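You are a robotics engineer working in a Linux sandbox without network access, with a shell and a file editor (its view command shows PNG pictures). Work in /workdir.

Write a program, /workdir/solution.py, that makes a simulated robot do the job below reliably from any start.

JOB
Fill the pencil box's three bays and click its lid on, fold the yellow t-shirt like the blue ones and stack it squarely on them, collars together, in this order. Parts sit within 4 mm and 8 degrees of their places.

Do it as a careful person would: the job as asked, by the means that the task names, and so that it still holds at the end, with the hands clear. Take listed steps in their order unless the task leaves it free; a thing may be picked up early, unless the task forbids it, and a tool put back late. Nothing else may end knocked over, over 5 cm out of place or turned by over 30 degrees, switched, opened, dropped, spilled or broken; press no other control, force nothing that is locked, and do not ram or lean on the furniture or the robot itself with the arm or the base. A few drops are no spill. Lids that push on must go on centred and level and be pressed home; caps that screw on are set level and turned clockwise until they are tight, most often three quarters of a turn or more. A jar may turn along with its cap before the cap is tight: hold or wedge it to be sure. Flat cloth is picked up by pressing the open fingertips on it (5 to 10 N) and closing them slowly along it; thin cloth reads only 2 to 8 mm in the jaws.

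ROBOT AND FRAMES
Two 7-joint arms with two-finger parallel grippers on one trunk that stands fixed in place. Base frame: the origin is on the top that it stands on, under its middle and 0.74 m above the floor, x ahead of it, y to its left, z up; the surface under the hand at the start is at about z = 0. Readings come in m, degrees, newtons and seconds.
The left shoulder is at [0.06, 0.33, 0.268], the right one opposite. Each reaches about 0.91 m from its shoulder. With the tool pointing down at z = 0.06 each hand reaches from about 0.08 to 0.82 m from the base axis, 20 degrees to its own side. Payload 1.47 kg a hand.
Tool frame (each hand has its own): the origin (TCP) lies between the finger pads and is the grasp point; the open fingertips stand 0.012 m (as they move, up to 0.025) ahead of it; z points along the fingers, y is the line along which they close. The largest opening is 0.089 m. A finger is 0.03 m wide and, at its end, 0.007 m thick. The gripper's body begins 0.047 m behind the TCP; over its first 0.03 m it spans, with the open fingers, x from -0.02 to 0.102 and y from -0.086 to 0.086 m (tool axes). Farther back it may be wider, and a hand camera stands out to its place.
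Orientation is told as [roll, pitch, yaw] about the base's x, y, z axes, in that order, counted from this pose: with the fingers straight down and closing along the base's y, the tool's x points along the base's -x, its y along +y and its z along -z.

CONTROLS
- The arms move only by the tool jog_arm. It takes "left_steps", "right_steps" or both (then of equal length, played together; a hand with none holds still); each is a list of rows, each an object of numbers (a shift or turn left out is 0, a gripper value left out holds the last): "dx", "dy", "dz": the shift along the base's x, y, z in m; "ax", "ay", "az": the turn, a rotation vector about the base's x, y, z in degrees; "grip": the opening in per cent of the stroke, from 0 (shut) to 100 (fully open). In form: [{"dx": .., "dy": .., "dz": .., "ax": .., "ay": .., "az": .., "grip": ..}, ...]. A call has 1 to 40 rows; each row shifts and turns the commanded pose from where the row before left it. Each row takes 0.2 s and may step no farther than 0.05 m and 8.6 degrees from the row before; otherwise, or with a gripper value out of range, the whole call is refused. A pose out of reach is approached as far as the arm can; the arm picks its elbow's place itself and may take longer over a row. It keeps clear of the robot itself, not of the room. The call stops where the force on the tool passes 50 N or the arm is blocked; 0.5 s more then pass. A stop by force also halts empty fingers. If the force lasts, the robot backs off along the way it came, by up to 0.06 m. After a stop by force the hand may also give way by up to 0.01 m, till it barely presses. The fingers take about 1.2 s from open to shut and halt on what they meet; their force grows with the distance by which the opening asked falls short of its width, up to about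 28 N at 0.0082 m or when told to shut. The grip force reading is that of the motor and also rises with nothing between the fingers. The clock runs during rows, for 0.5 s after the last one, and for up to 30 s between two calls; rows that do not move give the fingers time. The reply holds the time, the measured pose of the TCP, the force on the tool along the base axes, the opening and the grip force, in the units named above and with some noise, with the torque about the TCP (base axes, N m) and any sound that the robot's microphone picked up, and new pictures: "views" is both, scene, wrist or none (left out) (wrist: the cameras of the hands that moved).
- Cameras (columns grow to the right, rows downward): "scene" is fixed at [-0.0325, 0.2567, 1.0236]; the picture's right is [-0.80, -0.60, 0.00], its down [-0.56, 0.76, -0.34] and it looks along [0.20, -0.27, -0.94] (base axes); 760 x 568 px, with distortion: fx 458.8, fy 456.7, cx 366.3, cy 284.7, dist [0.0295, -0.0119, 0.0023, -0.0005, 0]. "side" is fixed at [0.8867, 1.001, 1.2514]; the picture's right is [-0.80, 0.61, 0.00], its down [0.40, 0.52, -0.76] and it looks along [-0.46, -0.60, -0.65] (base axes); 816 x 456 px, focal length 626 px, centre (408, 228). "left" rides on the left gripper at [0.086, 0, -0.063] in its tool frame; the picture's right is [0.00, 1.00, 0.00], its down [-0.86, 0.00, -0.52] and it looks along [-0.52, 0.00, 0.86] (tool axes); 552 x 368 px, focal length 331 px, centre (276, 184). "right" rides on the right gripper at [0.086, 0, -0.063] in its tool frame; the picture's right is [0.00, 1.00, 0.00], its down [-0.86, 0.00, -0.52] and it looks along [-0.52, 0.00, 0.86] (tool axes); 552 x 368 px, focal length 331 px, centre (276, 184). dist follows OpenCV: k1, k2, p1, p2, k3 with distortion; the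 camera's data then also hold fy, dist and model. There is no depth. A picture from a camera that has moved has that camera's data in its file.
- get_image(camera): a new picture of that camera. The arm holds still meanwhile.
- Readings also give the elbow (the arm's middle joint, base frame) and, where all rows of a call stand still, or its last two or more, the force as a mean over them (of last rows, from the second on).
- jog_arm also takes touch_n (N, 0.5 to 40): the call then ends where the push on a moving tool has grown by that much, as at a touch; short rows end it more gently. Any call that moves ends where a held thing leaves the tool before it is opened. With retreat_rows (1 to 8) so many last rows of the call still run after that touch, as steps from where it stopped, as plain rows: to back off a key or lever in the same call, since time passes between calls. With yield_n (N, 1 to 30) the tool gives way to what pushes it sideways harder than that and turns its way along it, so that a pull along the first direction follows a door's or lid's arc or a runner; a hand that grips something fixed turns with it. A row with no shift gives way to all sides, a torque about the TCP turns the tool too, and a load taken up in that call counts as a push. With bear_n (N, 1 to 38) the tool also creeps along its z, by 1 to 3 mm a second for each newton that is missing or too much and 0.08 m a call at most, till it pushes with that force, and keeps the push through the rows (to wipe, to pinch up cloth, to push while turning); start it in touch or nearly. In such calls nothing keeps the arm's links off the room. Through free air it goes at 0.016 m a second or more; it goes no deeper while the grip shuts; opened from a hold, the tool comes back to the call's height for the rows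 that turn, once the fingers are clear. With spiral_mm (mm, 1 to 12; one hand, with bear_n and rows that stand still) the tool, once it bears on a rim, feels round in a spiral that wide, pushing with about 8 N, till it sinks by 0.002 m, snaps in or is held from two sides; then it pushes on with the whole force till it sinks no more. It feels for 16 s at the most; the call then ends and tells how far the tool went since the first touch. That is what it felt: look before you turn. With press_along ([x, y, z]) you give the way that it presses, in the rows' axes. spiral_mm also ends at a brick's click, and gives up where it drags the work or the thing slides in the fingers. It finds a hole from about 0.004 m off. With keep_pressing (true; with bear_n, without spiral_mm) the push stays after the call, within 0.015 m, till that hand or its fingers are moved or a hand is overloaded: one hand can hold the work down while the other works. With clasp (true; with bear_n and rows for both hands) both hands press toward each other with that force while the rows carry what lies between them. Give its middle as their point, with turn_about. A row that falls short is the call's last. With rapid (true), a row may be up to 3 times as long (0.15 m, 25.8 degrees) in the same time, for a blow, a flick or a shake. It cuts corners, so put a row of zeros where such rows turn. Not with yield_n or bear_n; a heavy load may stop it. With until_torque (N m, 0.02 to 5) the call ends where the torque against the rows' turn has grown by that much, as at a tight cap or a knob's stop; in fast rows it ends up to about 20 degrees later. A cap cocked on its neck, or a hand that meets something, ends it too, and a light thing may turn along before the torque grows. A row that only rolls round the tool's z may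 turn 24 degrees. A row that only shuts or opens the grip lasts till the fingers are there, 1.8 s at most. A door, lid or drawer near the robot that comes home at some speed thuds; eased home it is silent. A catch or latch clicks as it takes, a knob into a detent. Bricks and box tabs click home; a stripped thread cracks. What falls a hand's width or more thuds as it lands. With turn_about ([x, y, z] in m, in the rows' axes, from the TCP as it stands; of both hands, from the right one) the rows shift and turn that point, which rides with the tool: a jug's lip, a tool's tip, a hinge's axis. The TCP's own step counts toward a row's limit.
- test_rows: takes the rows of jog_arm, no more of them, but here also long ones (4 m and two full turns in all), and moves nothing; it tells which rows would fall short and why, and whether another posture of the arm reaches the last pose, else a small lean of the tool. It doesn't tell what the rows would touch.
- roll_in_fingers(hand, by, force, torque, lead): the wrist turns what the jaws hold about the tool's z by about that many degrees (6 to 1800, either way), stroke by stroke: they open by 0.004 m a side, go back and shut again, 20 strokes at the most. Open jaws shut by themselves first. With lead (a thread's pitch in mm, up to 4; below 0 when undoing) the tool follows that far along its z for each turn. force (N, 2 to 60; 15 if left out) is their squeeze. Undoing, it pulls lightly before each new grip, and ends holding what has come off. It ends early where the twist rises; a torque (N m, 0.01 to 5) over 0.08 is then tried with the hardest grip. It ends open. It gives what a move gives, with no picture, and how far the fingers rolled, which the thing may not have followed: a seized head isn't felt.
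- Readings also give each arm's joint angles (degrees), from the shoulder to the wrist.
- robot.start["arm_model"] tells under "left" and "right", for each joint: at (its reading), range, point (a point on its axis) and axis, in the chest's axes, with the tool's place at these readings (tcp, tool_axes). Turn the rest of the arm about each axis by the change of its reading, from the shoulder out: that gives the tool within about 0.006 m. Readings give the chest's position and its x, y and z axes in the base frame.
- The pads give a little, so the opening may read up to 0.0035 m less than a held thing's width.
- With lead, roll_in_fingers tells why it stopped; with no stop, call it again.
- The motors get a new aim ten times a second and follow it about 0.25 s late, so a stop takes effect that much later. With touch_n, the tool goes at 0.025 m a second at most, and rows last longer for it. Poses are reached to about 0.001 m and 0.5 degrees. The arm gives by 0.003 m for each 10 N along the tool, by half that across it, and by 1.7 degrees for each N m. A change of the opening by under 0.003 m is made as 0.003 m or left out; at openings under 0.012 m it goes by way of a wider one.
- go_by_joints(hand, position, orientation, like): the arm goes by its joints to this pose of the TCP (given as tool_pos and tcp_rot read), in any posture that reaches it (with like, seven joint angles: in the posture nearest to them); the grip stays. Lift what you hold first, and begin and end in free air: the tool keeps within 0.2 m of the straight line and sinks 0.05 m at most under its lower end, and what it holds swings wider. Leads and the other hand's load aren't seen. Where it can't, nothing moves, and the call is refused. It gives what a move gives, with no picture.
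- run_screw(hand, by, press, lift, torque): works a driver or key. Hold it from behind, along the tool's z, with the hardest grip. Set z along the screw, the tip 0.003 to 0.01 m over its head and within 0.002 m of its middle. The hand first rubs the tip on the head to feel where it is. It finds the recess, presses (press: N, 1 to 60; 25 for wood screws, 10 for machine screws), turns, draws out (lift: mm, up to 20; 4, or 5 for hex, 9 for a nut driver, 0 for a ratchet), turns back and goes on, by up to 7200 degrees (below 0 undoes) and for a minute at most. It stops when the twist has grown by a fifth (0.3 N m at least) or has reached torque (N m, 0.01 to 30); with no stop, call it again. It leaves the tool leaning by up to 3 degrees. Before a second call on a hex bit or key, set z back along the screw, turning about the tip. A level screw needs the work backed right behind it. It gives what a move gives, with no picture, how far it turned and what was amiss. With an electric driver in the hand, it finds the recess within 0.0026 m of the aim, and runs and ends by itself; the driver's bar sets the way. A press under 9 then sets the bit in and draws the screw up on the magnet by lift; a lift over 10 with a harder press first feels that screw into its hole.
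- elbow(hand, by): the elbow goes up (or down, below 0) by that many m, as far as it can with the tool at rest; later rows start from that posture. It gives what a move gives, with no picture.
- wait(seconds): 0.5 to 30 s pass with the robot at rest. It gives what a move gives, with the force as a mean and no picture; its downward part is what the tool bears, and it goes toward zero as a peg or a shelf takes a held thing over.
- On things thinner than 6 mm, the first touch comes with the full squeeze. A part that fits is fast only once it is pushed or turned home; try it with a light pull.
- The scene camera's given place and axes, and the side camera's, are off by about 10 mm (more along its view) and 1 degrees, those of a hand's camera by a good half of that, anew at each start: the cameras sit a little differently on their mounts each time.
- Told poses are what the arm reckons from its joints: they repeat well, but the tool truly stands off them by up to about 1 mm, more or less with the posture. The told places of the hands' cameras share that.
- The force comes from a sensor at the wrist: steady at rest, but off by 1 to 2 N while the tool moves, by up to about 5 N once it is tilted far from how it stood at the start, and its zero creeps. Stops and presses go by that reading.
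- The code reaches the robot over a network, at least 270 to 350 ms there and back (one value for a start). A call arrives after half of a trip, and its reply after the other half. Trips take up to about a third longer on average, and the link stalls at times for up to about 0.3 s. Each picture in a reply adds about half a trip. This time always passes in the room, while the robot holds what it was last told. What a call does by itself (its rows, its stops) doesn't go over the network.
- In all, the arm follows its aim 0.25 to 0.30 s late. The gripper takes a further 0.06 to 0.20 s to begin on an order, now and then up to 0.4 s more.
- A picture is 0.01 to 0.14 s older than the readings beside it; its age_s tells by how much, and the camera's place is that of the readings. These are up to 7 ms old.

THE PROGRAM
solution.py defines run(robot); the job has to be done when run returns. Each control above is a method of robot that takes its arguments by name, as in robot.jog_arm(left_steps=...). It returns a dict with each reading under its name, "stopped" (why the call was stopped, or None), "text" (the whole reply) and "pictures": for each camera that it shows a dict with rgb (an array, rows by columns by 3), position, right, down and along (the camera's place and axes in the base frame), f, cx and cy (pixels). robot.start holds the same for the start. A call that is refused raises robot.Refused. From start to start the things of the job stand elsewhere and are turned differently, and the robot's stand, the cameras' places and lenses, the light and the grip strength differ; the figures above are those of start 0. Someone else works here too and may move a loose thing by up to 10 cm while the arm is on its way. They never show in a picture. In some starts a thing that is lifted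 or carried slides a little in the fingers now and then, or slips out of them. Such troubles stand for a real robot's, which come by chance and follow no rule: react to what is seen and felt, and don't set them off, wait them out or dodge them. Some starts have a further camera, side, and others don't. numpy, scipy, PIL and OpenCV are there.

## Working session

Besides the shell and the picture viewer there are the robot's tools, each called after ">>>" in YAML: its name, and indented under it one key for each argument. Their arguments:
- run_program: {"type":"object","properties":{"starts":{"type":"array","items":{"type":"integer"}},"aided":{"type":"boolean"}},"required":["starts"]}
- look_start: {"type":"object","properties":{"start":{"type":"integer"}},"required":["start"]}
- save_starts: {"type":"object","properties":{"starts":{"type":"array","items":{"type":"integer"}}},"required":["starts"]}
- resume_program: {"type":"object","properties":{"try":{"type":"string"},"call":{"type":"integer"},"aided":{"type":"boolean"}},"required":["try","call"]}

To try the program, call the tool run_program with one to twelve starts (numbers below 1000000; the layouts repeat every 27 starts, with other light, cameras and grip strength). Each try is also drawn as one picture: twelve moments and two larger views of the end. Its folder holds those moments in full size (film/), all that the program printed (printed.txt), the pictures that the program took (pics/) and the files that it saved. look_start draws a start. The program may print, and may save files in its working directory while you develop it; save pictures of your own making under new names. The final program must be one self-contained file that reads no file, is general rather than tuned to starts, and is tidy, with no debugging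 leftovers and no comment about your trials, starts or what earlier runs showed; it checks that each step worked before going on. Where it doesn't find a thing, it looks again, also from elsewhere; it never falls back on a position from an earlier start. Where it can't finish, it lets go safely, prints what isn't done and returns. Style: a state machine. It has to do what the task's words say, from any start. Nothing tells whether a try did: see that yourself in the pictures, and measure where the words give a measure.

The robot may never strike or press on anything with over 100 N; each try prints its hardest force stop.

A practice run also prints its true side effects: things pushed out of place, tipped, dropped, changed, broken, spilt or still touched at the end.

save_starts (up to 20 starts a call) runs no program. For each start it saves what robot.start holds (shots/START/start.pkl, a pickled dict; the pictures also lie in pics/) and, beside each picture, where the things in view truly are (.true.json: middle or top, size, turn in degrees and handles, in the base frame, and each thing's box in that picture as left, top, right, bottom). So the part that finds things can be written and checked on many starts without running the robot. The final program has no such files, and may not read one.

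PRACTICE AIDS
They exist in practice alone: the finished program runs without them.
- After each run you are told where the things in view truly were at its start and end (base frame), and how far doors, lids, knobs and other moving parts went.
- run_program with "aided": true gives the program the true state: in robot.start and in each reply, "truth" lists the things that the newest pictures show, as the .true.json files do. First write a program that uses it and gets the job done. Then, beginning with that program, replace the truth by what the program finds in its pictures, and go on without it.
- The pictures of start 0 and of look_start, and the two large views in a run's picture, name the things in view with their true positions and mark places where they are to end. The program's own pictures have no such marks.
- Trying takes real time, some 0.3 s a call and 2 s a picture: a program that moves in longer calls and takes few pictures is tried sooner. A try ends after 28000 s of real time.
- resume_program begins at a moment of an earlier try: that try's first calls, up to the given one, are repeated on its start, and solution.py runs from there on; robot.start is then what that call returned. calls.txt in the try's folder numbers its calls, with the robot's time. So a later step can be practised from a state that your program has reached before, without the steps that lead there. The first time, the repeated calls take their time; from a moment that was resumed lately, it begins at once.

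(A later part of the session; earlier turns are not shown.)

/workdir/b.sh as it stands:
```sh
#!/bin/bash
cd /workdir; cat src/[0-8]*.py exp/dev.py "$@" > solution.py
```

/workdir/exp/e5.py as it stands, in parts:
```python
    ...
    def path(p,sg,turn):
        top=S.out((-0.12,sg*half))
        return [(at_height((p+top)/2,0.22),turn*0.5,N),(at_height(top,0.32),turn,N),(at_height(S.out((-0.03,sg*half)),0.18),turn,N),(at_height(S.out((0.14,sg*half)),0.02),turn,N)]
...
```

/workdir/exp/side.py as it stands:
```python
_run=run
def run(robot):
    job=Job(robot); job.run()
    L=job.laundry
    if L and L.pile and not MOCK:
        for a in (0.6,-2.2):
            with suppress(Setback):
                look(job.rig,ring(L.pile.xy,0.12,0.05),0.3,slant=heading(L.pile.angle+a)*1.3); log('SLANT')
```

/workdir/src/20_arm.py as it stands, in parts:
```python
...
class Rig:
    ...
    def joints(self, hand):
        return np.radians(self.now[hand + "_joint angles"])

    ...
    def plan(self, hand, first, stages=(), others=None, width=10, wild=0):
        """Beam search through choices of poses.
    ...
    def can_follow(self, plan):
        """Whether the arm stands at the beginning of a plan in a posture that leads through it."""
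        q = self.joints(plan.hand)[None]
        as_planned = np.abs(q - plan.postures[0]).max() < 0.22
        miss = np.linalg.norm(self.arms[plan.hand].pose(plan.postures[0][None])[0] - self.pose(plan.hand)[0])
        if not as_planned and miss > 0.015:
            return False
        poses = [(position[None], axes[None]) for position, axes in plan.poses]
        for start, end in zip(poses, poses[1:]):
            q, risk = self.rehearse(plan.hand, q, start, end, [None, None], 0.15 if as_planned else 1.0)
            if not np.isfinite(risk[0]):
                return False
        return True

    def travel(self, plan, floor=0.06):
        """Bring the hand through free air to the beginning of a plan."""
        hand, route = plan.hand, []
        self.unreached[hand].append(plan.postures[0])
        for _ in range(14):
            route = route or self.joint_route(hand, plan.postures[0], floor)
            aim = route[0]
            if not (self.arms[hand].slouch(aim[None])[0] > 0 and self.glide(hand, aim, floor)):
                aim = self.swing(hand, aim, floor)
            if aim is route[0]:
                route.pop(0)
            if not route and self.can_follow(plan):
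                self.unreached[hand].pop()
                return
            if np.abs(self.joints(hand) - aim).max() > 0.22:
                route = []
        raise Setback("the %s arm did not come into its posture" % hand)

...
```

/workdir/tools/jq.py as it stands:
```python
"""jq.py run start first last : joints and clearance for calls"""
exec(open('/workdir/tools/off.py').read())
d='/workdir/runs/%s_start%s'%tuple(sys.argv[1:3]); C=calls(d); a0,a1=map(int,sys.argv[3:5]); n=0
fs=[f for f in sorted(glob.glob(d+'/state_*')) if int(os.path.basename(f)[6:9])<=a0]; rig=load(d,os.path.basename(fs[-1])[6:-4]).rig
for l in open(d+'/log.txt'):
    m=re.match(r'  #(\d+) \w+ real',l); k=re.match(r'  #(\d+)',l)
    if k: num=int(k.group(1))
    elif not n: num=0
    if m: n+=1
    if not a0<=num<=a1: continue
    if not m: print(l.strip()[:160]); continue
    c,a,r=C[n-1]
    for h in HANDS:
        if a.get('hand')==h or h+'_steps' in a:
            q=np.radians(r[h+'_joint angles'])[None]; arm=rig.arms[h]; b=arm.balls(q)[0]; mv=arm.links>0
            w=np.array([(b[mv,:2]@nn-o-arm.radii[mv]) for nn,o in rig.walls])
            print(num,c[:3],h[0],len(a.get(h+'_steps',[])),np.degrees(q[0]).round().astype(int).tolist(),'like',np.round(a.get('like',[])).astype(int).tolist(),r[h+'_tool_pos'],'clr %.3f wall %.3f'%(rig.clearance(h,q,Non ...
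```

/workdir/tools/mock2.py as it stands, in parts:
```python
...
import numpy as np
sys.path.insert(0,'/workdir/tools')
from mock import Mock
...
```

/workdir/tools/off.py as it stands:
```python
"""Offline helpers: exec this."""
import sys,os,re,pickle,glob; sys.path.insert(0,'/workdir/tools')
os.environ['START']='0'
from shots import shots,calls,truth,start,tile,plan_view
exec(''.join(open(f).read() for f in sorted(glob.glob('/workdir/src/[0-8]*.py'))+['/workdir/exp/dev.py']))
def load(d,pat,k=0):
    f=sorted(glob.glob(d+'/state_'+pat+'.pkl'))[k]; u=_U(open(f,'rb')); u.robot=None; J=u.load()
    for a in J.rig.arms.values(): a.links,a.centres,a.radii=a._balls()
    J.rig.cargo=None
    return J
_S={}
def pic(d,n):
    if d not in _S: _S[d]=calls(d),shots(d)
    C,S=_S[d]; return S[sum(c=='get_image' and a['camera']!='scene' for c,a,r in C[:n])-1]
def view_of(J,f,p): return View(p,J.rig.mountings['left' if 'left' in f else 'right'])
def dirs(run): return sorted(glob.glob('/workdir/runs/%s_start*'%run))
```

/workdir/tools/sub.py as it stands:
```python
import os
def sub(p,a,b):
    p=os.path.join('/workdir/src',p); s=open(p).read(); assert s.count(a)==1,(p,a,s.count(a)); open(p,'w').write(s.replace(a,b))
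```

```bash
cd /workdir && python3 tools/jq.py 032 1087 250 290 | grep -v "^ *#\| l " | cut -c1-200; for s in 1080 1083 1086 1098 1102 1103; do echo $s; a=$(grep "STATE fold_sides 2" runs/032_start$s/log.txt | awk '{print $5}'); b=$(grep "STATE fold_sides 3" runs/032_start$s/log.txt | awk '{print $5}'); python3 tools/jq.py 032 $s $((b-8)) $b | grep " r " | grep -v " r 1 " | cut -c1-170; done
```

```text
SIDE [0.021 0.132]
SIDE [0.315 0.217]
PLANS [('l', 0.3, 0, [0, 9, 22, 36, 32, 32]), ('r', 7.5, -32, [0, 9, 18, 47, 18, 18])]
252 go_ r 0 [-17, -44, 118, 100, 25, 58, -33] like [-17, -44, 118, 99, 25, 58, -34] [-0.119, 0.216, 0.1322] clr 0.025 wall 0.097 (1, 7) sl 0.03 
254 go_ r 0 [-26, -52, 119, 87, 38, 65, -33] like [-26, -51, 120, 87, 37, 65, -32] [-0.1362, 0.2526, 0.1192] clr 0.029 wall 0.122 (1, 3) sl 0.06 
257 jog r 2 [-29, -59, 116, 80, 48, 72, -34] like [] [-0.1484, 0.2683, 0.1081] clr 0.041 wall 0.121 (1, 3) sl 0.09 
258 jog r 2 [-33, -64, 114, 73, 58, 77, -34] like [] [-0.1578, 0.2824, 0.0938] clr 0.041 wall 0.120 (1, 3) sl 0.11 
260 jog r 1 [-33, -64, 114, 73, 58, 77, -34] like [] [-0.1583, 0.2826, 0.0941] clr 0.041 wall 0.120 (1, 3) sl 0.11 
261 jog r 4 [-34, -69, 118, 75, 61, 71, -35] like [] [-0.1589, 0.2828, 0.0278] clr 0.050 wall 0.120 (1, 3) sl 0.14 
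262 jog r 3 [-33, -69, 118, 75, 62, 71, -35] like [] [-0.16, 0.2832, 0.0273] clr 0.051 wall 0.120 (1, 3) sl 0.14 
263 jog r 13 [17, -44, 111, 130, 128, 27, -86] like [] [-0.2515, 0.1241, 0.0926] clr -0.011 wall -0.011 (1, 7) sl 0.02 stopped in row 11 (right hand): the arm was blocked (upper arm on some
264 jog r 10 [-35, -66, 121, 75, 57, 70, -34] like [] [-0.1581, 0.2832, 0.036] clr 0.046 wall 0.120 (1, 3) sl 0.13 
265 jog r 1 [-34, -66, 121, 75, 57, 70, -34] like [] [-0.1592, 0.2823, 0.0363] clr 0.047 wall 0.120 (1, 3) sl 0.13 
266 jog r 2 [-33, -64, 115, 74, 58, 76, -34] like [] [-0.1588, 0.2827, 0.0863] clr 0.042 wall 0.120 (1, 3) sl 0.11 
SETBACK fold_sides stopped in row 11 (right hand): the arm was blocked (upper arm on something outside); the commanded pose is now the measured one
268 jog r 2 [-33, -63, 114, 73, 56, 78, -33] like [] [-0.1589, 0.2822, 0.1099] clr 0.036 wall 0.120 (1, 3) sl 0.10 
STATE fold_sides 3 call 268 real 2278 t 508.4
269 go_ r 0 [10, 28, 158, 116, -23, 84, -4] like [8, 27, 160, 116, -22, 83, -5] [-0.2807, -0.1559, 0.3934] clr 0.035 wall 0.035 (1, 22) sl 0.00 
270 go_ r 0 [1, 30, 165, 124, -8, 85, 1] like [-3, 30, 167, 124, -6, 85, -1] [-0.2498, -0.2177, 0.3499] clr 0.027 wall 0.027 (1, 25) sl 0.00 
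SIDE [0.02  0.133]
SIDE [0.317 0.217]
PLANS [('l', 1.0, 0, [0, 9, 22, 29, 32, 17]), ('r', 7.8, 16, [0, 9, 0, 18, 33, 33])]
274 go_ r 0 [-13, 35, 165, 114, -4, 80, -10] like [-17, 34, 168, 114, -2, 80, -12] [-0.2492, -0.1399, 0.4648] clr 0.078 wall 0.094 (1, 25) sl 0.00 
275 go_ r 0 [-11, -5, 160, 120, 11, 68, -28] like [-20, -5, 168, 119, 10, 68, -27] [-0.3224, -0.138, 0.1688] clr 0.038 wall 0.038 (1, 22) sl 0.00 
276 go_ r 0 [-32, -72, 103, 71, 68, 84, -84] like [-31, -73, 102, 71, 70, 85, -85] [-0.1583, 0.2862, 0.0942] clr 0.058 wall 0.121 (1, 3) sl 0.14 
278 jog r 1 [-31, -72, 103, 71, 68, 84, -84] like [] [-0.1583, 0.2859, 0.0939] clr 0.059 wall 0.121 (1, 3) sl 0.14 
279 jog r 4 [-32, -77, 107, 72, 72, 78, -85] like [] [-0.1583, 0.2869, 0.0279] clr 0.060 wall 0.120 (1, 3) sl 0.17 
280 jog r 3 [-32, -77, 107, 73, 72, 78, -86] like [] [-0.1588, 0.2868, 0.0275] clr 0.059 wall 0.121 (1, 3) sl 0.17 
281 jog r 10 [-25, -79, 111, 50, 55, 113, -58] like [] [-0.2871, 0.1019, 0.0426] clr 0.053 wall 0.071 (1, 11) sl 0.18 
282 jog r 1 [-26, -79, 111, 50, 55, 112, -58] like [] [-0.2868, 0.1024, 0.0421] clr 0.053 wall 0.072 (1, 11) sl 0.18 
283 jog r 6 [-29, -74, 112, 38, 55, 122, -52] like [] [-0.3169, 0.0863, 0.1196] clr 0.072 wall 0.082 (1, 11) sl 0.16 
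STATE fold_sides 4 call 283 real 2554 t 549.2
284 go_ r 0 [-28, -23, 163, 77, 11, 78, -30] like [-32, -23, 169, 78, 9, 77, -29] [-0.4057, 0.0468, 0.2942] clr 0.082 wall 0.108 (1, 17) sl 0.00 
285 go_ r 0 [-22, 27, 163, 146, -9, 60, -30] like [-26, 26, 167, 146, -6, 60, -32] [-0.1929, -0.1187, 0.2009] clr 0.059 wall 0.124 (1, 3) sl 0.00 
SIDE [ 0.013 -0.127]
SIDE [ 0.318 -0.228]
PLANS [('l', 2.3, 0, [23, 25, 32, 29, 29, 29]), ('r', 9.3, 32, [24, 29, 35, 33, 18, 18])]
289 go_ r 0 [31, 9, 109, 142, 14, 47, -36] like [28, 8, 111, 142, 16, 47, -37] [-0.2631, -0.1315, 0.1135] clr 0.053 wall 0.103 (1, 25) sl 0.00 
290 go_ r 0 [141, 16, 10, 129, 19, 12, -35] like [145, 16, 7, 129, 23, 13, -39] [-0.4265, -0.0667, 0.0968] clr 0.025 wall 0.025 (1, 25) sl 0.00 
1080
431 jog r 4 [146, 25, 9, 129, 44, 5, -61] like [] [-0.4154, -0.0712, 0.0307] clr 0.034 wall 0.034 (1, 17) sl 0.00 
432 jog r 3 [144, 25, 10, 129, 44, 4, -62] like [] [-0.4157, -0.0695, 0.0295] clr 0.035 wall 0.035 (1, 17) sl 0.00 
433 jog r 11 [138, 29, -3, 117, 116, -5, -153] like [] [-0.2612, 0.1169, 0.0424] clr 0.051 wall 0.122 (1, 2) sl 0.00 
435 jog r 5 [150, 15, -21, 133, 59, 2, -98] like [] [-0.2308, 0.1331, 0.1174] clr 0.024 wall 0.124 (1, 2) sl 0.00 
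1083
274 go_ r 0 [130, 16, 21, 131, 12, 12, -32] like [128, 16, 23, 131, 11, 12, -32] [-0.4212, -0.0731, 0.0972] clr 0.032 wall 0.032 (1, 25) sl 0.00 
278 jog r 4 [131, 27, 20, 131, 10, 2, -33] like [] [-0.4222, -0.0718, 0.031] clr 0.033 wall 0.033 (1, 25) sl 0.00 
279 jog r 3 [131, 27, 20, 130, 9, 2, -32] like [] [-0.4236, -0.0711, 0.0304] clr 0.032 wall 0.032 (1, 25) sl 0.00 
280 jog r 13 [150, 27, -21, 124, 30, 15, -66] like [] [-0.2712, 0.1151, 0.0426] clr 0.058 wall 0.126 (1, 2) sl 0.00 
282 jog r 6 [150, 28, -32, 102, 18, 55, -60] like [] [-0.2419, 0.1473, 0.1218] clr 0.019 wall 0.126 (1, 2) sl 0.00 
1086
290 go_ r 0 [162, 17, -10, 129, 21, 11, 159] like [164, 17, -12, 129, 21, 11, 159] [-0.4261, -0.0547, 0.0971] clr 0.028 wall 0.028 (1, 26) sl 0.00 
294 jog r 4 [156, 27, -2, 128, 27, 1, 154] like [] [-0.4265, -0.0544, 0.031] clr 0.028 wall 0.028 (1, 26) sl 0.00 
295 jog r 3 [156, 27, -2, 128, 27, 1, 154] like [] [-0.4268, -0.0528, 0.0306] clr 0.028 wall 0.028 (1, 26) sl 0.00 
296 jog r 11 [140, 29, -4, 118, 100, -4, 62] like [] [-0.2785, 0.1225, 0.0431] clr 0.051 wall 0.127 (1, 2) sl 0.00 
298 jog r 5 [160, 22, -37, 119, 27, 27, 131] like [] [-0.2569, 0.1494, 0.1218] clr 0.029 wall 0.123 (1, 7) sl 0.00 
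1098
251 go_ r 0 [41, 5, 100, 116, -4, 102, 132] like [41, 5, 99, 116, -4, 102, 132] [-0.1647, -0.1236, 0.2445] clr 0.037 wall 0.136 (1, 17) sl 0.00 
252 go_ r 0 [125, 16, 26, 131, 10, 11, -31] like [128, 16, 23, 131, 12, 12, -33] [-0.4169, -0.0677, 0.097] clr 0.032 wall 0.032 (1, 25) sl 0.00 
255 jog r 4 [128, 27, 21, 131, 6, 2, -30] like [] [-0.4185, -0.0673, 0.0304] clr 0.032 wall 0.032 (1, 25) sl 0.00 
256 jog r 3 [129, 27, 21, 131, 5, 2, -30] like [] [-0.4189, -0.0657, 0.0296] clr 0.033 wall 0.033 (1, 25) sl 0.00 
257 jog r 13 [146, 26, -19, 124, 27, 15, -64] like [] [-0.2632, 0.1221, 0.0425] clr 0.050 wall 0.121 (1, 2) sl 0.00 
259 jog r 6 [152, 29, -35, 102, 20, 55, -62] like [] [-0.2327, 0.1555, 0.1225] clr 0.018 wall 0.123 (1, 2) sl 0.00 
1102
273 go_ r 0 [128, 16, 23, 131, 11, 12, 148] like [128, 16, 23, 132, 11, 12, 148] [-0.4175, -0.0717, 0.0968] clr 0.033 wall 0.033 (1, 26) sl 0.00 
277 jog r 4 [131, 26, 20, 131, 9, 1, 148] like [] [-0.4192, -0.0705, 0.0303] clr 0.033 wall 0.033 (1, 26) sl 0.00 
278 jog r 3 [130, 27, 20, 131, 10, 1, 147] like [] [-0.4196, -0.0688, 0.0299] clr 0.034 wall 0.034 (1, 26) sl 0.00 
279 jog r 13 [150, 26, -22, 125, 30, 15, 114] like [] [-0.2659, 0.1135, 0.0433] clr 0.054 wall 0.126 (1, 2) sl 0.00 
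281 jog r 6 [152, 28, -35, 103, 19, 54, 119] like [] [-0.2358, 0.1464, 0.1218] clr 0.022 wall 0.127 (1, 2) sl 0.00 
1103
269 go_ r 0 [114, 2, 23, 119, 5, 51, -21] like [122, 2, 15, 119, 5, 51, -21] [-0.3174, 0.0075, 0.2191] clr 0.039 wall 0.130 (1, 2) sl 0.00 
270 go_ r 0 [124, 18, 26, 129, 6, 12, -29] like [128, 18, 23, 129, 10, 13, -32] [-0.4286, -0.0669, 0.0968] clr 0.032 wall 0.032 (1, 25) sl 0.00 
273 jog r 4 [128, 28, 22, 129, 2, 2, -28] like [] [-0.4288, -0.0658, 0.0312] clr 0.032 wall 0.032 (1, 25) sl 0.00 
274 jog r 3 [129, 28, 21, 129, 2, 2, -27] like [] [-0.4294, -0.064, 0.0309] clr 0.033 wall 0.033 (1, 25) sl 0.00 
275 jog r 13 [139, 27, -12, 122, 17, 14, -57] like [] [-0.2741, 0.13, 0.0415] clr 0.040 wall 0.126 (1, 2) sl 0.00 
277 jog r 5 [160, 22, -38, 119, 27, 28, -68] like [] [-0.2487, 0.152, 0.1217] clr 0.024 wall 0.124 (1, 7) sl 0.00 
```

```bash
cd /workdir && python3 - <<'EOF'
import sys; sys.path.insert(0,'/workdir/tools')
from sub import sub
sub('20_arm.py','''        if not as_planned and miss > 0.015:
            return False
''','''        if not as_planned and miss > 0.015:
            return False
        if as_planned and np.abs(plan.postures)[:, 5].min() < 0.2:
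            return True  # round a straight wrist, a second rehearsal would tell no more than the first
''')
sub('20_arm.py','''            aim = route[0]
            if not (self''','''            start, aim = self.joints(hand), route[0]
            if not (self''')
sub('20_arm.py','''                return
            if np.abs(self.joints(hand) - aim).max() > 0.22:''','''                return
            if not route and np.abs(self.joints(hand) - start).max() < 0.005:
                break
            if np.abs(self.joints(hand) - aim).max() > 0.22:''')
EOF
./b.sh exp/side.py; (python3 tools/mock2.py 2 6 10 > /tmp/m_a.txt 2>&1 & python3 tools/mock2.py 11 18 24 > /tmp/m_b.txt 2>&1; wait); cat /tmp/m_a.txt /tmp/m_b.txt | grep -E "=====|SETBACK|ERROR|Done|Not done|NOFOLLOW|Error" | uniq -c | cut -c6-120 | paste -sd' ' | sed 's/=====/\n/g'; python3 -c "
for l in (12,13,17,26,0,3,7,21,22,23,2,18): print(l, 2025+l, end='; ')"
```

```text
 1 
 2  1 Done.  1 
 6  1 Done.  1 
 10  1 Done.  1 
 11  1 Done.  1 
 18  1 Done.  1 
 24  1 Done.
12 2037; 13 2038; 17 2042; 26 2051; 0 2025; 3 2028; 7 2032; 21 2046; 22 2047; 23 2048; 2 2027; 18 2043; 
```

>>> run_program:
  starts: [2037,2038,2042,2051,2025,2028,2032,2046,2047,2048,2027,2043]
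  aided: false

```text
start 2037: the program crashed; ended at 1008 s after 524 calls; force stops 0; side effects: school tee is still touched; picture: runs/037_start2037/film.png
truly, at the start (base frame, m): pencil box middle [0.257, 0.474, 0.007], turned -124.0 degrees; flat highlighter middle [0.314, 0.384, 0.014], turned -140.0 degrees; small glue stick middle [0.373, 0.369, 0.016], turned -140.0 degrees; school eraser middle [0.117, 0.459, 0.008], turned -4.0 degrees; pencil box lid middle [0.385, 0.3, 0.019], turned -140.0 degrees; yellow t-shirt middle [0.143, 0.033, 0.032], its own corners (two of the hem, then the upper outer ends) [[0.103, 0.102, 0.001], [0.143, 0.041, 0.001], [0.079, -0.056, 0.001], [0.186, 0.118, 0.001]], the middle of its top edge [0.162, -0.052, 0.005], 20% lying open; school things board middle [0.353, 0.338, 0.006], turned -140.0 degrees
truly, at the end (base frame, m): pencil box middle [0.254, 0.477, 0.007], turned -124.0 degrees; flat highlighter middle [0.265, 0.47, 0.012], turned -124.0 degrees; small glue stick middle [0.257, 0.504, 0.014], turned -124.0 degrees; school eraser middle [0.221, 0.45, 0.012], turned -124.0 degrees; pencil box lid middle [0.254, 0.477, 0.017], turned -123.0 degrees; yellow t-shirt middle [0.447, 0.09, 0.016], its own corners (two of the hem, then the upper outer ends) [[0.487, 0.169, 0.009], [0.503, 0.109, 0.01], [0.474, 0.136, 0.005], [0.423, 0.13, 0.012]], the middle of its top edge [0.508, 0.139, 0.038], 25% lying open; school things board middle [0.35, 0.336, 0.006], turned -142.0 degrees
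truly, parts that move: pedal bin lid turns from 0 (shut) to 94 (open) degrees: -0 at the start, -0 to -0 on the way, -0 at the end
Traceback (most recent call last):
  File "solution.py", line 2413, in run
    job=Job(robot); job.run()
                    ~~~~~~~^^
  File "solution.py", line 2178, in run
    state = getattr(self, state)()
  File "solution.py", line 2372, in g
    try: return f(self)
                ~^^^^^^
  File "solution.py", line 2291, in fold_half
    self.laundry.fold_half()
    ~~~~~~~~~~~~~~~~~~~~~~^^
  File "solution.py", line 2086, in fold_half
    self.work([half_fold(frame, shape.shoulder_corner(frame, side), line) for side in SIDES])
    ~~~~~~~~~^^^^^^^^^^^^^^^^^^^^^^^^^^^^^^^^^^^^^^^^^^^^^^^^^^^^^^^^^^^^^^^^^^^^^^^^^^^^^^^^
  File "solution.py", line 2034, in work
    action.carry(0.027, halts=halts)
    ~~~~~~~~~~~~^^^^^^^^^^^^^^^^^^^^
  File "solution.py", line 1030, in carry
    self.jog([grip_row(opening)])
    ~~~~~~~~^^^^^^^^^^^^^^^^^^^^^
  File "solution.py", line 981, in jog
    return self.rig.jog({hand: rows for hand in self.hands}, **options)
           ~~~~~~~~~~~~^^^^^^^^^^^^^^^^^^^^^^^^^^^^^^^^^^^^^^^^^^^^^^^^
  File "solution.py", line 737, in jog
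    reply = self.call("jog_arm", **{h + "_steps": r[part[0]:part[-1] + 1] for h, r in rows.items()}, **options)
  File "solution.py", line 2343, in _logged
    if _n[0]>MAXCALLS[0] or time.time()-_T0>MAXCALLS[1]: raise KeyError('practice limit')
                                                         ^^^^^^^^^^^^^^^^^^^^^^^^^^^^^^^^
KeyError: 'practice limit'

start 2038: the program ran to its end; ended at 691 s after 344 calls; force stops 0; side effects: none; picture: runs/037_start2038/film.png
truly, at the start (base frame, m): pencil box middle [0.199, 0.456, 0.007], turned -115.0 degrees; flat highlighter middle [0.308, 0.385, 0.014], turned -135.0 degrees; small glue stick middle [0.368, 0.375, 0.016], turned -135.0 degrees; school eraser middle [0.346, 0.17, 0.008], turned -163.0 degrees; pencil box lid middle [0.385, 0.308, 0.019], turned -135.0 degrees; yellow t-shirt middle [0.135, 0.065, 0.032], its own corners (two of the hem, then the upper outer ends) [[0.088, 0.13, 0.001], [0.134, 0.073, 0.001], [0.078, -0.029, 0.001], [0.17, 0.153, 0.001]], the middle of its top edge [0.161, -0.018, 0.005], 21% lying open; school things board middle [0.35, 0.343, 0.006], turned -135.0 degrees
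truly, at the end (base frame, m): pencil box middle [0.196, 0.458, 0.007], turned -116.0 degrees; flat highlighter middle [0.208, 0.453, 0.012], turned -116.0 degrees; small glue stick middle [0.196, 0.486, 0.014], turned -116.0 degrees; school eraser middle [0.168, 0.427, 0.012], turned -116.0 degrees; pencil box lid middle [0.196, 0.458, 0.017], turned -116.0 degrees; yellow t-shirt middle [-0.261, -0.13, 0.062], its own corners (two of the hem, then the upper outer ends) [[-0.172, -0.141, 0.058], [-0.23, -0.196, 0.056], [-0.202, -0.139, 0.068], [-0.21, -0.148, 0.053]], the middle of its top edge [-0.189, -0.214, 0.049], 27% lying open; folded t-shirt middle [-0.265, -0.136, 0.037], turned -139.0 degrees; folded t-shirt middle [-0.255, -0.146, 0.016], turned -142.0 degrees; shirt board middle [-0.255, -0.14, 0.003], turned -140.0 degrees
Done.

start 2042: the program ran to its end; ended at 739 s after 384 calls; force stops 0; side effects: none; picture: runs/037_start2042/film.png
truly, at the start (base frame, m): pencil box middle [0.198, 0.426, 0.007], turned -118.0 degrees; flat highlighter middle [0.316, 0.381, 0.014], turned -135.0 degrees; small glue stick middle [0.376, 0.37, 0.016], turned -135.0 degrees; school eraser middle [0.256, 0.218, 0.008], turned 39.0 degrees; pencil box lid middle [0.393, 0.303, 0.019], turned -135.0 degrees; yellow t-shirt middle [0.131, 0.034, 0.032], its own corners (two of the hem, then the upper outer ends) [[0.067, 0.081, 0.001], [0.128, 0.041, 0.001], [0.105, -0.073, 0.001], [0.138, 0.128, 0.001]], the middle of its top edge [0.18, -0.037, 0.005], 20% lying open; school things board middle [0.358, 0.339, 0.006], turned -135.0 degrees
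truly, at the end (base frame, m): pencil box middle [0.195, 0.428, 0.007], turned -118.0 degrees; flat highlighter middle [0.207, 0.423, 0.012], turned -118.0 degrees; small glue stick middle [0.195, 0.456, 0.014], turned -118.0 degrees; school eraser middle [0.165, 0.398, 0.012], turned 63.0 degrees; pencil box lid middle [0.195, 0.428, 0.018], turned -118.0 degrees; yellow t-shirt middle [-0.258, -0.111, 0.061], its own corners (two of the hem, then the upper outer ends) [[-0.164, -0.12, 0.057], [-0.214, -0.176, 0.055], [-0.205, -0.1, 0.064], [-0.242, -0.107, 0.052]], the middle of its top edge [-0.179, -0.182, 0.05], 27% lying open; folded t-shirt middle [-0.256, -0.115, 0.037], turned -122.0 degrees; folded t-shirt middle [-0.24, -0.114, 0.016], turned -125.0 degrees; shirt board middle [-0.249, -0.114, 0.003], turned -124.0 degrees; school things board middle [0.358, 0.339, 0.006], turned -135.0 degrees
Done.

start 2051: the program crashed; ended at 630 s after 303 calls; force stops 0; side effects: none; picture: runs/037_start2051/film.png
truly, at the start (base frame, m): pencil box middle [0.293, 0.501, 0.007], turned -150.0 degrees; flat highlighter middle [0.204, 0.523, 0.008], turned 40.0 degrees; small glue stick middle [0.438, 0.446, 0.016], turned -135.0 degrees; school eraser middle [0.6, 0.401, 0.008], turned 77.0 degrees; pencil box lid middle [0.456, 0.378, 0.019], turned -135.0 degrees; yellow t-shirt middle [0.208, 0.117, 0.032], its own corners (two of the hem, then the upper outer ends) [[0.156, 0.177, 0.001], [0.207, 0.125, 0.001], [0.159, 0.018, 0.001], [0.236, 0.207, 0.001]], the middle of its top edge [0.24, 0.036, 0.005], 20% lying open
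truly, at the end (base frame, m): pencil box middle [0.293, 0.505, 0.007], turned -150.0 degrees; flat highlighter middle [0.299, 0.494, 0.012], turned 30.0 degrees; small glue stick middle [0.309, 0.528, 0.014], turned -150.0 degrees; school eraser middle [0.253, 0.495, 0.012], turned 30.0 degrees; pencil box lid middle [0.293, 0.505, 0.017], turned -150.0 degrees; yellow t-shirt middle [-0.194, -0.069, 0.063], its own corners (two of the hem, then the upper outer ends) [[-0.108, -0.081, 0.06], [-0.193, -0.147, 0.062], [-0.13, -0.087, 0.071], [-0.193, -0.084, 0.052]], the middle of its top edge [-0.12, -0.149, 0.049], 26% lying open; folded t-shirt middle [-0.189, -0.069, 0.037], turned -134.0 degrees; folded t-shirt middle [-0.178, -0.074, 0.016], turned -136.0 degrees; shirt board middle [-0.181, -0.07, 0.003], turned -135.0 degrees
Done.
Traceback (most recent call last):
  File "solution.py", line 2418, in run
    look(job.rig,ring(L.pile.xy,0.12,0.05),0.3,slant=heading(L.pile.angle+a)*1.3); log('SLANT')
    ~~~~^^^^^^^^^^^^^^^^^^^^^^^^^^^^^^^^^^^^^^^^^^^^^^^^^^^^^^^^^^^^^^^^^^^^^^^^^
  File "solution.py", line 868, in look
    rig.jog({plan.hand: [grip_row(WIDE_OPEN)]})
    ~~~~~~~^^^^^^^^^^^^^^^^^^^^^^^^^^^^^^^^^^^^
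  File "solution.py", line 737, in jog
    reply = self.call("jog_arm", **{h + "_steps": r[part[0]:part[-1] + 1] for h, r in rows.items()}, **options)
  File "solution.py", line 2343, in _logged
    if _n[0]>MAXCALLS[0] or time.time()-_T0>MAXCALLS[1]: raise KeyError('practice limit')
                                                         ^^^^^^^^^^^^^^^^^^^^^^^^^^^^^^^^
KeyError: 'practice limit'

start 2025: the program crashed; ended at 662 s after 317 calls; force stops 0; side effects: tee pile is still touched; picture: runs/037_start2025/film.png
truly, at the start (base frame, m): pencil box middle [0.347, -0.022, 0.007], turned 134.0 degrees; flat highlighter middle [0.23, -0.311, 0.008], turned -16.0 degrees; small glue stick middle [0.304, -0.155, 0.016], turned 135.0 degrees; school eraser middle [0.422, -0.204, 0.008], turned 176.0 degrees; pencil box lid middle [0.237, -0.173, 0.019], turned 135.0 degrees; yellow t-shirt middle [0.015, 0.129, 0.032], its own corners (two of the hem, then the upper outer ends) [[0.068, 0.188, 0.001], [0.022, 0.131, 0.001], [-0.09, 0.164, 0.001], [0.108, 0.113, 0.001]], the middle of its top edge [-0.061, 0.086, 0.005], 20% lying open; school things board middle [0.272, -0.138, 0.006], turned 135.0 degrees
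truly, at the end (base frame, m): pencil box middle [0.359, -0.03, 0.007], turned 134.0 degrees; flat highlighter middle [0.35, -0.038, 0.012], turned 134.0 degrees; small glue stick middle [0.385, -0.039, 0.014], turned 134.0 degrees; school eraser middle [0.339, 0.007, 0.012], turned 134.0 degrees; pencil box lid middle [0.359, -0.03, 0.018], turned 134.0 degrees; yellow t-shirt middle [-0.205, 0.472, 0.06], its own corners (two of the hem, then the upper outer ends) [[-0.239, 0.396, 0.061], [-0.265, 0.439, 0.062], [-0.21, 0.42, 0.062], [-0.243, 0.463, 0.057]], the middle of its top edge [-0.27, 0.385, 0.048], 26% lying open; folded t-shirt middle [-0.206, 0.476, 0.036], turned 140.0 degrees; folded t-shirt middle [-0.213, 0.458, 0.016], turned 137.0 degrees; shirt board middle [-0.21, 0.464, 0.003], turned 139.0 degrees
Traceback (most recent call last):
  File "solution.py", line 2413, in run
    job=Job(robot); job.run()
                    ~~~~~~~^^
  File "solution.py", line 2178, in run
    state = getattr(self, state)()
  File "solution.py", line 2372, in g
    try: return f(self)
                ~^^^^^^
  File "solution.py", line 2301, in stack
    self.laundry.stack()
    ~~~~~~~~~~~~~~~~~~^^
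  File "solution.py", line 2106, in stack
    action.carry(0.04, step=0.035)
    ~~~~~~~~~~~~^^^^^^^^^^^^^^^^^^
  File "solution.py", line 1031, in carry
    self.withdraw(first)
    ~~~~~~~~~~~~~^^^^^^^
  File "solution.py", line 1039, in withdraw
    if not self.follow(range(begin, self.last + 1), 0.03)["stopped"]:
           ~~~~~~~~~~~^^^^^^^^^^^^^^^^^^^^^^^^^^^^^^^^^^^
  File "solution.py", line 984, in follow
    return self.rig.jog(self.rig.rows({plan.hand: [plan.poses[k] for k in indices] for plan in self.plans}, step), most=16)
           ~~~~~~~~~~~~^^^^^^^^^^^^^^^^^^^^^^^^^^^^^^^^^^^^^^^^^^^^^^^^^^^^^^^^^^^^^^^^^^^^^^^^^^^^^^^^^^^^^^^^^^^^^^^^^^^^
  File "solution.py", line 737, in jog
    reply = self.call("jog_arm", **{h + "_steps": r[part[0]:part[-1] + 1] for h, r in rows.items()}, **options)
  File "solution.py", line 2343, in _logged
    if _n[0]>MAXCALLS[0] or time.time()-_T0>MAXCALLS[1]: raise KeyError('practice limit')
                                                         ^^^^^^^^^^^^^^^^^^^^^^^^^^^^^^^^
KeyError: 'practice limit'

start 2028: the program crashed; ended at 642 s after 296 calls; force stops 0; side effects: school tee is still touched; picture: runs/037_start2028/film.png
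truly, at the start (base frame, m): pencil box middle [0.405, 0.004, 0.007], turned 144.0 degrees; flat highlighter middle [0.315, -0.085, 0.014], turned 138.0 degrees; small glue stick middle [0.307, -0.146, 0.016], turned 138.0 degrees; school eraser middle [0.216, -0.301, 0.008], turned -61.0 degrees; pencil box lid middle [0.241, -0.167, 0.019], turned 138.0 degrees; yellow t-shirt middle [0.05, 0.131, 0.032], its own corners (two of the hem, then the upper outer ends) [[0.111, 0.182, 0.001], [0.057, 0.132, 0.001], [-0.049, 0.18, 0.001], [0.14, 0.102, 0.001]], the middle of its top edge [-0.031, 0.099, 0.005], 21% lying open; school things board middle [0.274, -0.13, 0.006], turned 138.0 degrees
truly, at the end (base frame, m): pencil box middle [0.412, 0.01, 0.007], turned 145.0 degrees; flat highlighter middle [0.405, -0.001, 0.012], turned 145.0 degrees; small glue stick middle [0.439, 0.005, 0.014], turned 145.0 degrees; school eraser middle [0.387, 0.044, 0.012], turned -35.0 degrees; pencil box lid middle [0.412, 0.01, 0.017], turned 145.0 degrees; yellow t-shirt middle [-0.193, 0.453, 0.062], its own corners (two of the hem, then the upper outer ends) [[-0.251, 0.398, 0.057], [-0.261, 0.47, 0.066], [-0.238, 0.416, 0.067], [-0.16, 0.379, 0.06]], the middle of its top edge [-0.28, 0.39, 0.05], 26% lying open; folded t-shirt middle [-0.198, 0.458, 0.037], turned 117.0 degrees; folded t-shirt middle [-0.204, 0.449, 0.016], turned 114.0 degrees; shirt board middle [-0.202, 0.451, 0.003], turned 115.0 degrees
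Traceback (most recent call last):
  File "solution.py", line 2413, in run
    job=Job(robot); job.run()
                    ~~~~~~~^^
  File "solution.py", line 2178, in run
    state = getattr(self, state)()
  File "solution.py", line 2372, in g
    try: return f(self)
                ~^^^^^^
  File "solution.py", line 2301, in stack
    self.laundry.stack()
    ~~~~~~~~~~~~~~~~~~^^
  File "solution.py", line 2106, in stack
    action.carry(0.04, step=0.035)
    ~~~~~~~~~~~~^^^^^^^^^^^^^^^^^^
  File "solution.py", line 1030, in carry
    self.jog([grip_row(opening)])
    ~~~~~~~~^^^^^^^^^^^^^^^^^^^^^
  File "solution.py", line 981, in jog
    return self.rig.jog({hand: rows for hand in self.hands}, **options)
           ~~~~~~~~~~~~^^^^^^^^^^^^^^^^^^^^^^^^^^^^^^^^^^^^^^^^^^^^^^^^
  File "solution.py", line 737, in jog
    reply = self.call("jog_arm", **{h + "_steps": r[part[0]:part[-1] + 1] for h, r in rows.items()}, **options)
  File "solution.py", line 2343, in _logged
    if _n[0]>MAXCALLS[0] or time.time()-_T0>MAXCALLS[1]: raise KeyError('practice limit')
                                                         ^^^^^^^^^^^^^^^^^^^^^^^^^^^^^^^^
KeyError: 'practice limit'

start 2032: the program ran to its end; ended at 607 s after 298 calls; force stops 0; side effects: none; picture: runs/037_start2032/film.png
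truly, at the start (base frame, m): pencil box middle [0.327, 0.03, 0.007], turned 148.0 degrees; flat highlighter middle [0.247, -0.021, 0.014], turned 131.0 degrees; small glue stick middle [0.232, -0.08, 0.016], turned 131.0 degrees; school eraser middle [0.138, -0.196, 0.008], turned -161.0 degrees; pencil box lid middle [0.164, -0.093, 0.019], turned 131.0 degrees; yellow t-shirt middle [-0.112, 0.158, 0.032], its own corners (two of the hem, then the upper outer ends) [[-0.043, 0.198, 0.001], [-0.104, 0.158, 0.001], [-0.2, 0.225, 0.001], [-0.029, 0.114, 0.001]], the middle of its top edge [-0.197, 0.142, 0.005], 20% lying open; school things board middle [0.202, -0.06, 0.006], turned 131.0 degrees
truly, at the end (base frame, m): pencil box middle [0.33, 0.028, 0.007], turned 148.0 degrees; flat highlighter middle [0.324, 0.017, 0.012], turned 148.0 degrees; small glue stick middle [0.358, 0.026, 0.014], turned 148.0 degrees; school eraser middle [0.302, 0.059, 0.012], turned 148.0 degrees; pencil box lid middle [0.33, 0.028, 0.017], turned 148.0 degrees; yellow t-shirt middle [-0.271, 0.51, 0.063], its own corners (two of the hem, then the upper outer ends) [[-0.299, 0.43, 0.056], [-0.355, 0.516, 0.062], [-0.301, 0.521, 0.057], [-0.248, 0.456, 0.062]], the middle of its top edge [-0.35, 0.44, 0.05], 26% lying open; folded t-shirt middle [-0.273, 0.516, 0.037], turned 131.0 degrees; folded t-shirt middle [-0.283, 0.507, 0.016], turned 129.0 degrees; shirt board middle [-0.277, 0.507, 0.003], turned 130.0 degrees
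Done.

start 2046: the program crashed; ended at 674 s after 319 calls; force stops 0; side effects: school tee is still touched; picture: runs/037_start2046/film.png
truly, at the start (base frame, m): pencil box middle [0.335, 0.045, 0.007], turned 148.0 degrees; flat highlighter middle [0.239, -0.021, 0.014], turned 136.0 degrees; small glue stick middle [0.229, -0.081, 0.016], turned 136.0 degrees; school eraser middle [0.175, -0.296, 0.008], turned 168.0 degrees; pencil box lid middle [0.162, -0.1, 0.019], turned 136.0 degrees; yellow t-shirt middle [-0.068, 0.156, 0.032], its own corners (two of the hem, then the upper outer ends) [[-0.001, 0.198, 0.001], [-0.061, 0.157, 0.001], [-0.159, 0.22, 0.001], [0.017, 0.115, 0.001]], the middle of its top edge [-0.153, 0.137, 0.005], 20% lying open; school things board middle [0.197, -0.064, 0.006], turned 136.0 degrees
truly, at the end (base frame, m): pencil box middle [0.338, 0.046, 0.007], turned 148.0 degrees; flat highlighter middle [0.331, 0.036, 0.012], turned 148.0 degrees; small glue stick middle [0.365, 0.044, 0.014], turned 148.0 degrees; school eraser middle [0.31, 0.079, 0.012], turned 148.0 degrees; pencil box lid middle [0.338, 0.046, 0.017], turned 148.0 degrees; yellow t-shirt middle [-0.268, 0.544, 0.061], its own corners (two of the hem, then the upper outer ends) [[-0.288, 0.457, 0.059], [-0.334, 0.489, 0.058], [-0.262, 0.476, 0.069], [-0.236, 0.534, 0.056]], the middle of its top edge [-0.331, 0.462, 0.049], 24% lying open; folded t-shirt middle [-0.269, 0.552, 0.037], turned 143.0 degrees; folded t-shirt middle [-0.274, 0.532, 0.016], turned 140.0 degrees; shirt board middle [-0.273, 0.54, 0.003], turned 141.0 degrees
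Traceback (most recent call last):
  File "solution.py", line 2413, in run
    job=Job(robot); job.run()
                    ~~~~~~~^^
  File "solution.py", line 2178, in run
    state = getattr(self, state)()
  File "solution.py", line 2372, in g
    try: return f(self)
                ~^^^^^^
  File "solution.py", line 2320, in square_up
    self.laundry.tug()
    ~~~~~~~~~~~~~~~~^^
  File "solution.py", line 2129, in tug
    action.carry(0.04, step=0.025)
    ~~~~~~~~~~~~^^^^^^^^^^^^^^^^^^
  File "solution.py", line 1020, in carry
    stopped = self.follow(leg, step)["stopped"]
              ~~~~~~~~~~~^^^^^^^^^^^
  File "solution.py", line 984, in follow
    return self.rig.jog(self.rig.rows({plan.hand: [plan.poses[k] for k in indices] for plan in self.plans}, step), most=16)
           ~~~~~~~~~~~~^^^^^^^^^^^^^^^^^^^^^^^^^^^^^^^^^^^^^^^^^^^^^^^^^^^^^^^^^^^^^^^^^^^^^^^^^^^^^^^^^^^^^^^^^^^^^^^^^^^^
  File "solution.py", line 737, in jog
    reply = self.call("jog_arm", **{h + "_steps": r[part[0]:part[-1] + 1] for h, r in rows.items()}, **options)
  File "solution.py", line 2343, in _logged
    if _n[0]>MAXCALLS[0] or time.time()-_T0>MAXCALLS[1]: raise KeyError('practice limit')
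                                                         ^^^^^^^^^^^^^^^^^^^^^^^^^^^^^^^^
KeyError: 'practice limit'

start 2047: the program ran to its end; ended at 600 s after 302 calls; force stops 0; side effects: none; picture: runs/037_start2047/film.png
truly, at the start (base frame, m): pencil box middle [0.274, 0.063, 0.007], turned 143.0 degrees; flat highlighter middle [0.244, -0.025, 0.014], turned 135.0 degrees; small glue stick middle [0.234, -0.085, 0.016], turned 135.0 degrees; school eraser middle [0.136, -0.196, 0.008], turned 115.0 degrees; pencil box lid middle [0.166, -0.102, 0.019], turned 135.0 degrees; yellow t-shirt middle [-0.09, 0.168, 0.032], its own corners (two of the hem, then the upper outer ends) [[-0.042, 0.232, 0.001], [-0.082, 0.171, 0.001], [-0.197, 0.193, 0.001], [0.005, 0.162, 0.001]], the middle of its top edge [-0.161, 0.118, 0.005], 20% lying open; school things board middle [0.202, -0.067, 0.006], turned 135.0 degrees
truly, at the end (base frame, m): pencil box middle [0.276, 0.058, 0.007], turned 143.0 degrees; flat highlighter middle [0.269, 0.048, 0.012], turned 142.0 degrees; small glue stick middle [0.302, 0.053, 0.014], turned 143.0 degrees; school eraser middle [0.25, 0.092, 0.012], turned 143.0 degrees; pencil box lid middle [0.276, 0.058, 0.017], turned 143.0 degrees; yellow t-shirt middle [-0.286, 0.533, 0.061], its own corners (two of the hem, then the upper outer ends) [[-0.352, 0.482, 0.057], [-0.361, 0.535, 0.063], [-0.323, 0.486, 0.065], [-0.266, 0.46, 0.056]], the middle of its top edge [-0.357, 0.46, 0.05], 27% lying open; folded t-shirt middle [-0.28, 0.53, 0.037], turned 128.0 degrees; folded t-shirt middle [-0.29, 0.525, 0.016], turned 126.0 degrees; shirt board middle [-0.282, 0.523, 0.003], turned 127.0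 degrees
Done.

start 2048: the program ran to its end; ended at 737 s after 365 calls; force stops 0; side effects: none; picture: runs/037_start2048/film.png
truly, at the start (base frame, m): pencil box middle [0.307, 0.086, 0.007], turned 133.0 degrees; flat highlighter middle [0.245, -0.026, 0.014], turned 130.0 degrees; small glue stick middle [0.229, -0.085, 0.016], turned 130.0 degrees; school eraser middle [0.102, 0.02, 0.008], turned 62.0 degrees; pencil box lid middle [0.161, -0.096, 0.019], turned 130.0 degrees; yellow t-shirt middle [-0.056, 0.167, 0.032], its own corners (two of the hem, then the upper outer ends) [[0.008, 0.213, 0.001], [-0.049, 0.167, 0.001], [-0.151, 0.223, 0.001], [0.032, 0.132, 0.001]], the middle of its top edge [-0.139, 0.141, 0.005], 21% lying open; school things board middle [0.199, -0.064, 0.006], turned 130.0 degrees
truly, at the end (base frame, m): pencil box middle [0.311, 0.085, 0.007], turned 133.0 degrees; flat highlighter middle [0.303, 0.077, 0.012], turned 133.0 degrees; small glue stick middle [0.337, 0.077, 0.014], turned 133.0 degrees; school eraser middle [0.292, 0.123, 0.012], turned 133.0 degrees; pencil box lid middle [0.311, 0.085, 0.018], turned 133.0 degrees; yellow t-shirt middle [-0.263, 0.531, 0.062], its own corners (two of the hem, then the upper outer ends) [[-0.284, 0.452, 0.059], [-0.317, 0.51, 0.058], [-0.313, 0.521, 0.067], [-0.214, 0.482, 0.059]], the middle of its top edge [-0.34, 0.449, 0.049], 26% lying open; folded t-shirt middle [-0.262, 0.526, 0.037], turned 142.0 degrees; folded t-shirt middle [-0.266, 0.509, 0.016], turned 139.0 degrees; shirt board middle [-0.264, 0.517, 0.003], turned 141.0 degrees
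Done.

start 2027: the program ran to its end; ended at 603 s after 302 calls; force stops 0; side effects: none; picture: runs/037_start2027/film.png
truly, at the start (base frame, m): pencil box middle [0.315, 0.091, 0.007], turned 128.0 degrees; flat highlighter middle [0.246, -0.029, 0.014], turned 133.0 degrees; small glue stick middle [0.234, -0.088, 0.016], turned 133.0 degrees; school eraser middle [0.186, 0.107, 0.008], turned -40.0 degrees; pencil box lid middle [0.166, -0.104, 0.019], turned 133.0 degrees; yellow t-shirt middle [-0.058, 0.177, 0.032], its own corners (two of the hem, then the upper outer ends) [[-0.001, 0.233, 0.001], [-0.05, 0.179, 0.001], [-0.16, 0.218, 0.001], [0.034, 0.156, 0.001]], the middle of its top edge [-0.136, 0.139, 0.005], 21% lying open; school things board middle [0.203, -0.07, 0.006], turned 133.0 degrees
truly, at the end (base frame, m): pencil box middle [0.32, 0.089, 0.007], turned 128.0 degrees; flat highlighter middle [0.31, 0.081, 0.012], turned 129.0 degrees; small glue stick middle [0.345, 0.078, 0.014], turned 128.0 degrees; school eraser middle [0.303, 0.128, 0.012], turned -52.0 degrees; pencil box lid middle [0.32, 0.089, 0.017], turned 128.0 degrees; yellow t-shirt middle [-0.277, 0.516, 0.061], its own corners (two of the hem, then the upper outer ends) [[-0.303, 0.436, 0.057], [-0.352, 0.525, 0.057], [-0.313, 0.539, 0.062], [-0.27, 0.483, 0.055]], the middle of its top edge [-0.368, 0.447, 0.049], 28% lying open; folded t-shirt middle [-0.279, 0.516, 0.037], turned 131.0 degrees; folded t-shirt middle [-0.288, 0.507, 0.016], turned 129.0 degrees; shirt board middle [-0.281, 0.507, 0.003], turned 130.0 degrees; school things board middle [0.201, -0.072, 0.006], turned 133.0 degrees
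Done.

start 2043: the program crashed; ended at 764 s after 382 calls; force stops 0; side effects: none; picture: runs/037_start2043/film.png
truly, at the start (base frame, m): pencil box middle [0.348, 0.047, 0.007], turned 137.0 degrees; flat highlighter middle [0.167, 0.052, 0.008], turned -133.0 degrees; small glue stick middle [0.234, -0.085, 0.016], turned 135.0 degrees; school eraser middle [0.173, -0.022, 0.014], turned 135.0 degrees; pencil box lid middle [0.166, -0.103, 0.019], turned 135.0 degrees; yellow t-shirt middle [-0.067, 0.174, 0.032], its own corners (two of the hem, then the upper outer ends) [[-0.016, 0.235, 0.001], [-0.06, 0.176, 0.001], [-0.173, 0.206, 0.001], [0.026, 0.161, 0.001]], the middle of its top edge [-0.142, 0.128, 0.005], 20% lying open; school things board middle [0.202, -0.067, 0.006], turned 135.0 degrees
truly, at the end (base frame, m): pencil box middle [0.352, 0.046, 0.007], turned 137.0 degrees; flat highlighter middle [0.343, 0.037, 0.012], turned 137.0 degrees; small glue stick middle [0.377, 0.039, 0.014], turned 137.0 degrees; school eraser middle [0.33, 0.082, 0.012], turned 137.0 degrees; pencil box lid middle [0.352, 0.046, 0.017], turned 137.0 degrees; yellow t-shirt middle [-0.259, 0.53, 0.062], its own corners (two of the hem, then the upper outer ends) [[-0.319, 0.463, 0.06], [-0.339, 0.509, 0.061], [-0.26, 0.495, 0.066], [-0.235, 0.477, 0.056]], the middle of its top edge [-0.334, 0.458, 0.049], 25% lying open; folded t-shirt middle [-0.263, 0.532, 0.037], turned 131.0 degrees; folded t-shirt middle [-0.271, 0.525, 0.016], turned 128.0 degrees; shirt board middle [-0.265, 0.525, 0.003], turned 130.0 degrees
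truly, parts that move: pedal bin lid turns from 0 (shut) to 94 (open) degrees: -0 at the start, -0 to -0 on the way, -0 at the end
Traceback (most recent call last):
  File "solution.py", line 2413, in run
    job=Job(robot); job.run()
                    ~~~~~~~^^
  File "solution.py", line 2178, in run
    state = getattr(self, state)()
  File "solution.py", line 2372, in g
    try: return f(self)
                ~^^^^^^
  File "solution.py", line 2301, in stack
    self.laundry.stack()
    ~~~~~~~~~~~~~~~~~~^^
  File "solution.py", line 2106, in stack
    action.carry(0.04, step=0.035)
    ~~~~~~~~~~~~^^^^^^^^^^^^^^^^^^
  File "solution.py", line 1031, in carry
    self.withdraw(first)
    ~~~~~~~~~~~~~^^^^^^^
  File "solution.py", line 1039, in withdraw
    if not self.follow(range(begin, self.last + 1), 0.03)["stopped"]:
           ~~~~~~~~~~~^^^^^^^^^^^^^^^^^^^^^^^^^^^^^^^^^^^
  File "solution.py", line 984, in follow
    return self.rig.jog(self.rig.rows({plan.hand: [plan.poses[k] for k in indices] for plan in self.plans}, step), most=16)
           ~~~~~~~~~~~~^^^^^^^^^^^^^^^^^^^^^^^^^^^^^^^^^^^^^^^^^^^^^^^^^^^^^^^^^^^^^^^^^^^^^^^^^^^^^^^^^^^^^^^^^^^^^^^^^^^^
  File "solution.py", line 737, in jog
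    reply = self.call("jog_arm", **{h + "_steps": r[part[0]:part[-1] + 1] for h, r in rows.items()}, **options)
  File "solution.py", line 2343, in _logged
    if _n[0]>MAXCALLS[0] or time.time()-_T0>MAXCALLS[1]: raise KeyError('practice limit')
                                                         ^^^^^^^^^^^^^^^^^^^^^^^^^^^^^^^^
KeyError: 'practice limit'
```

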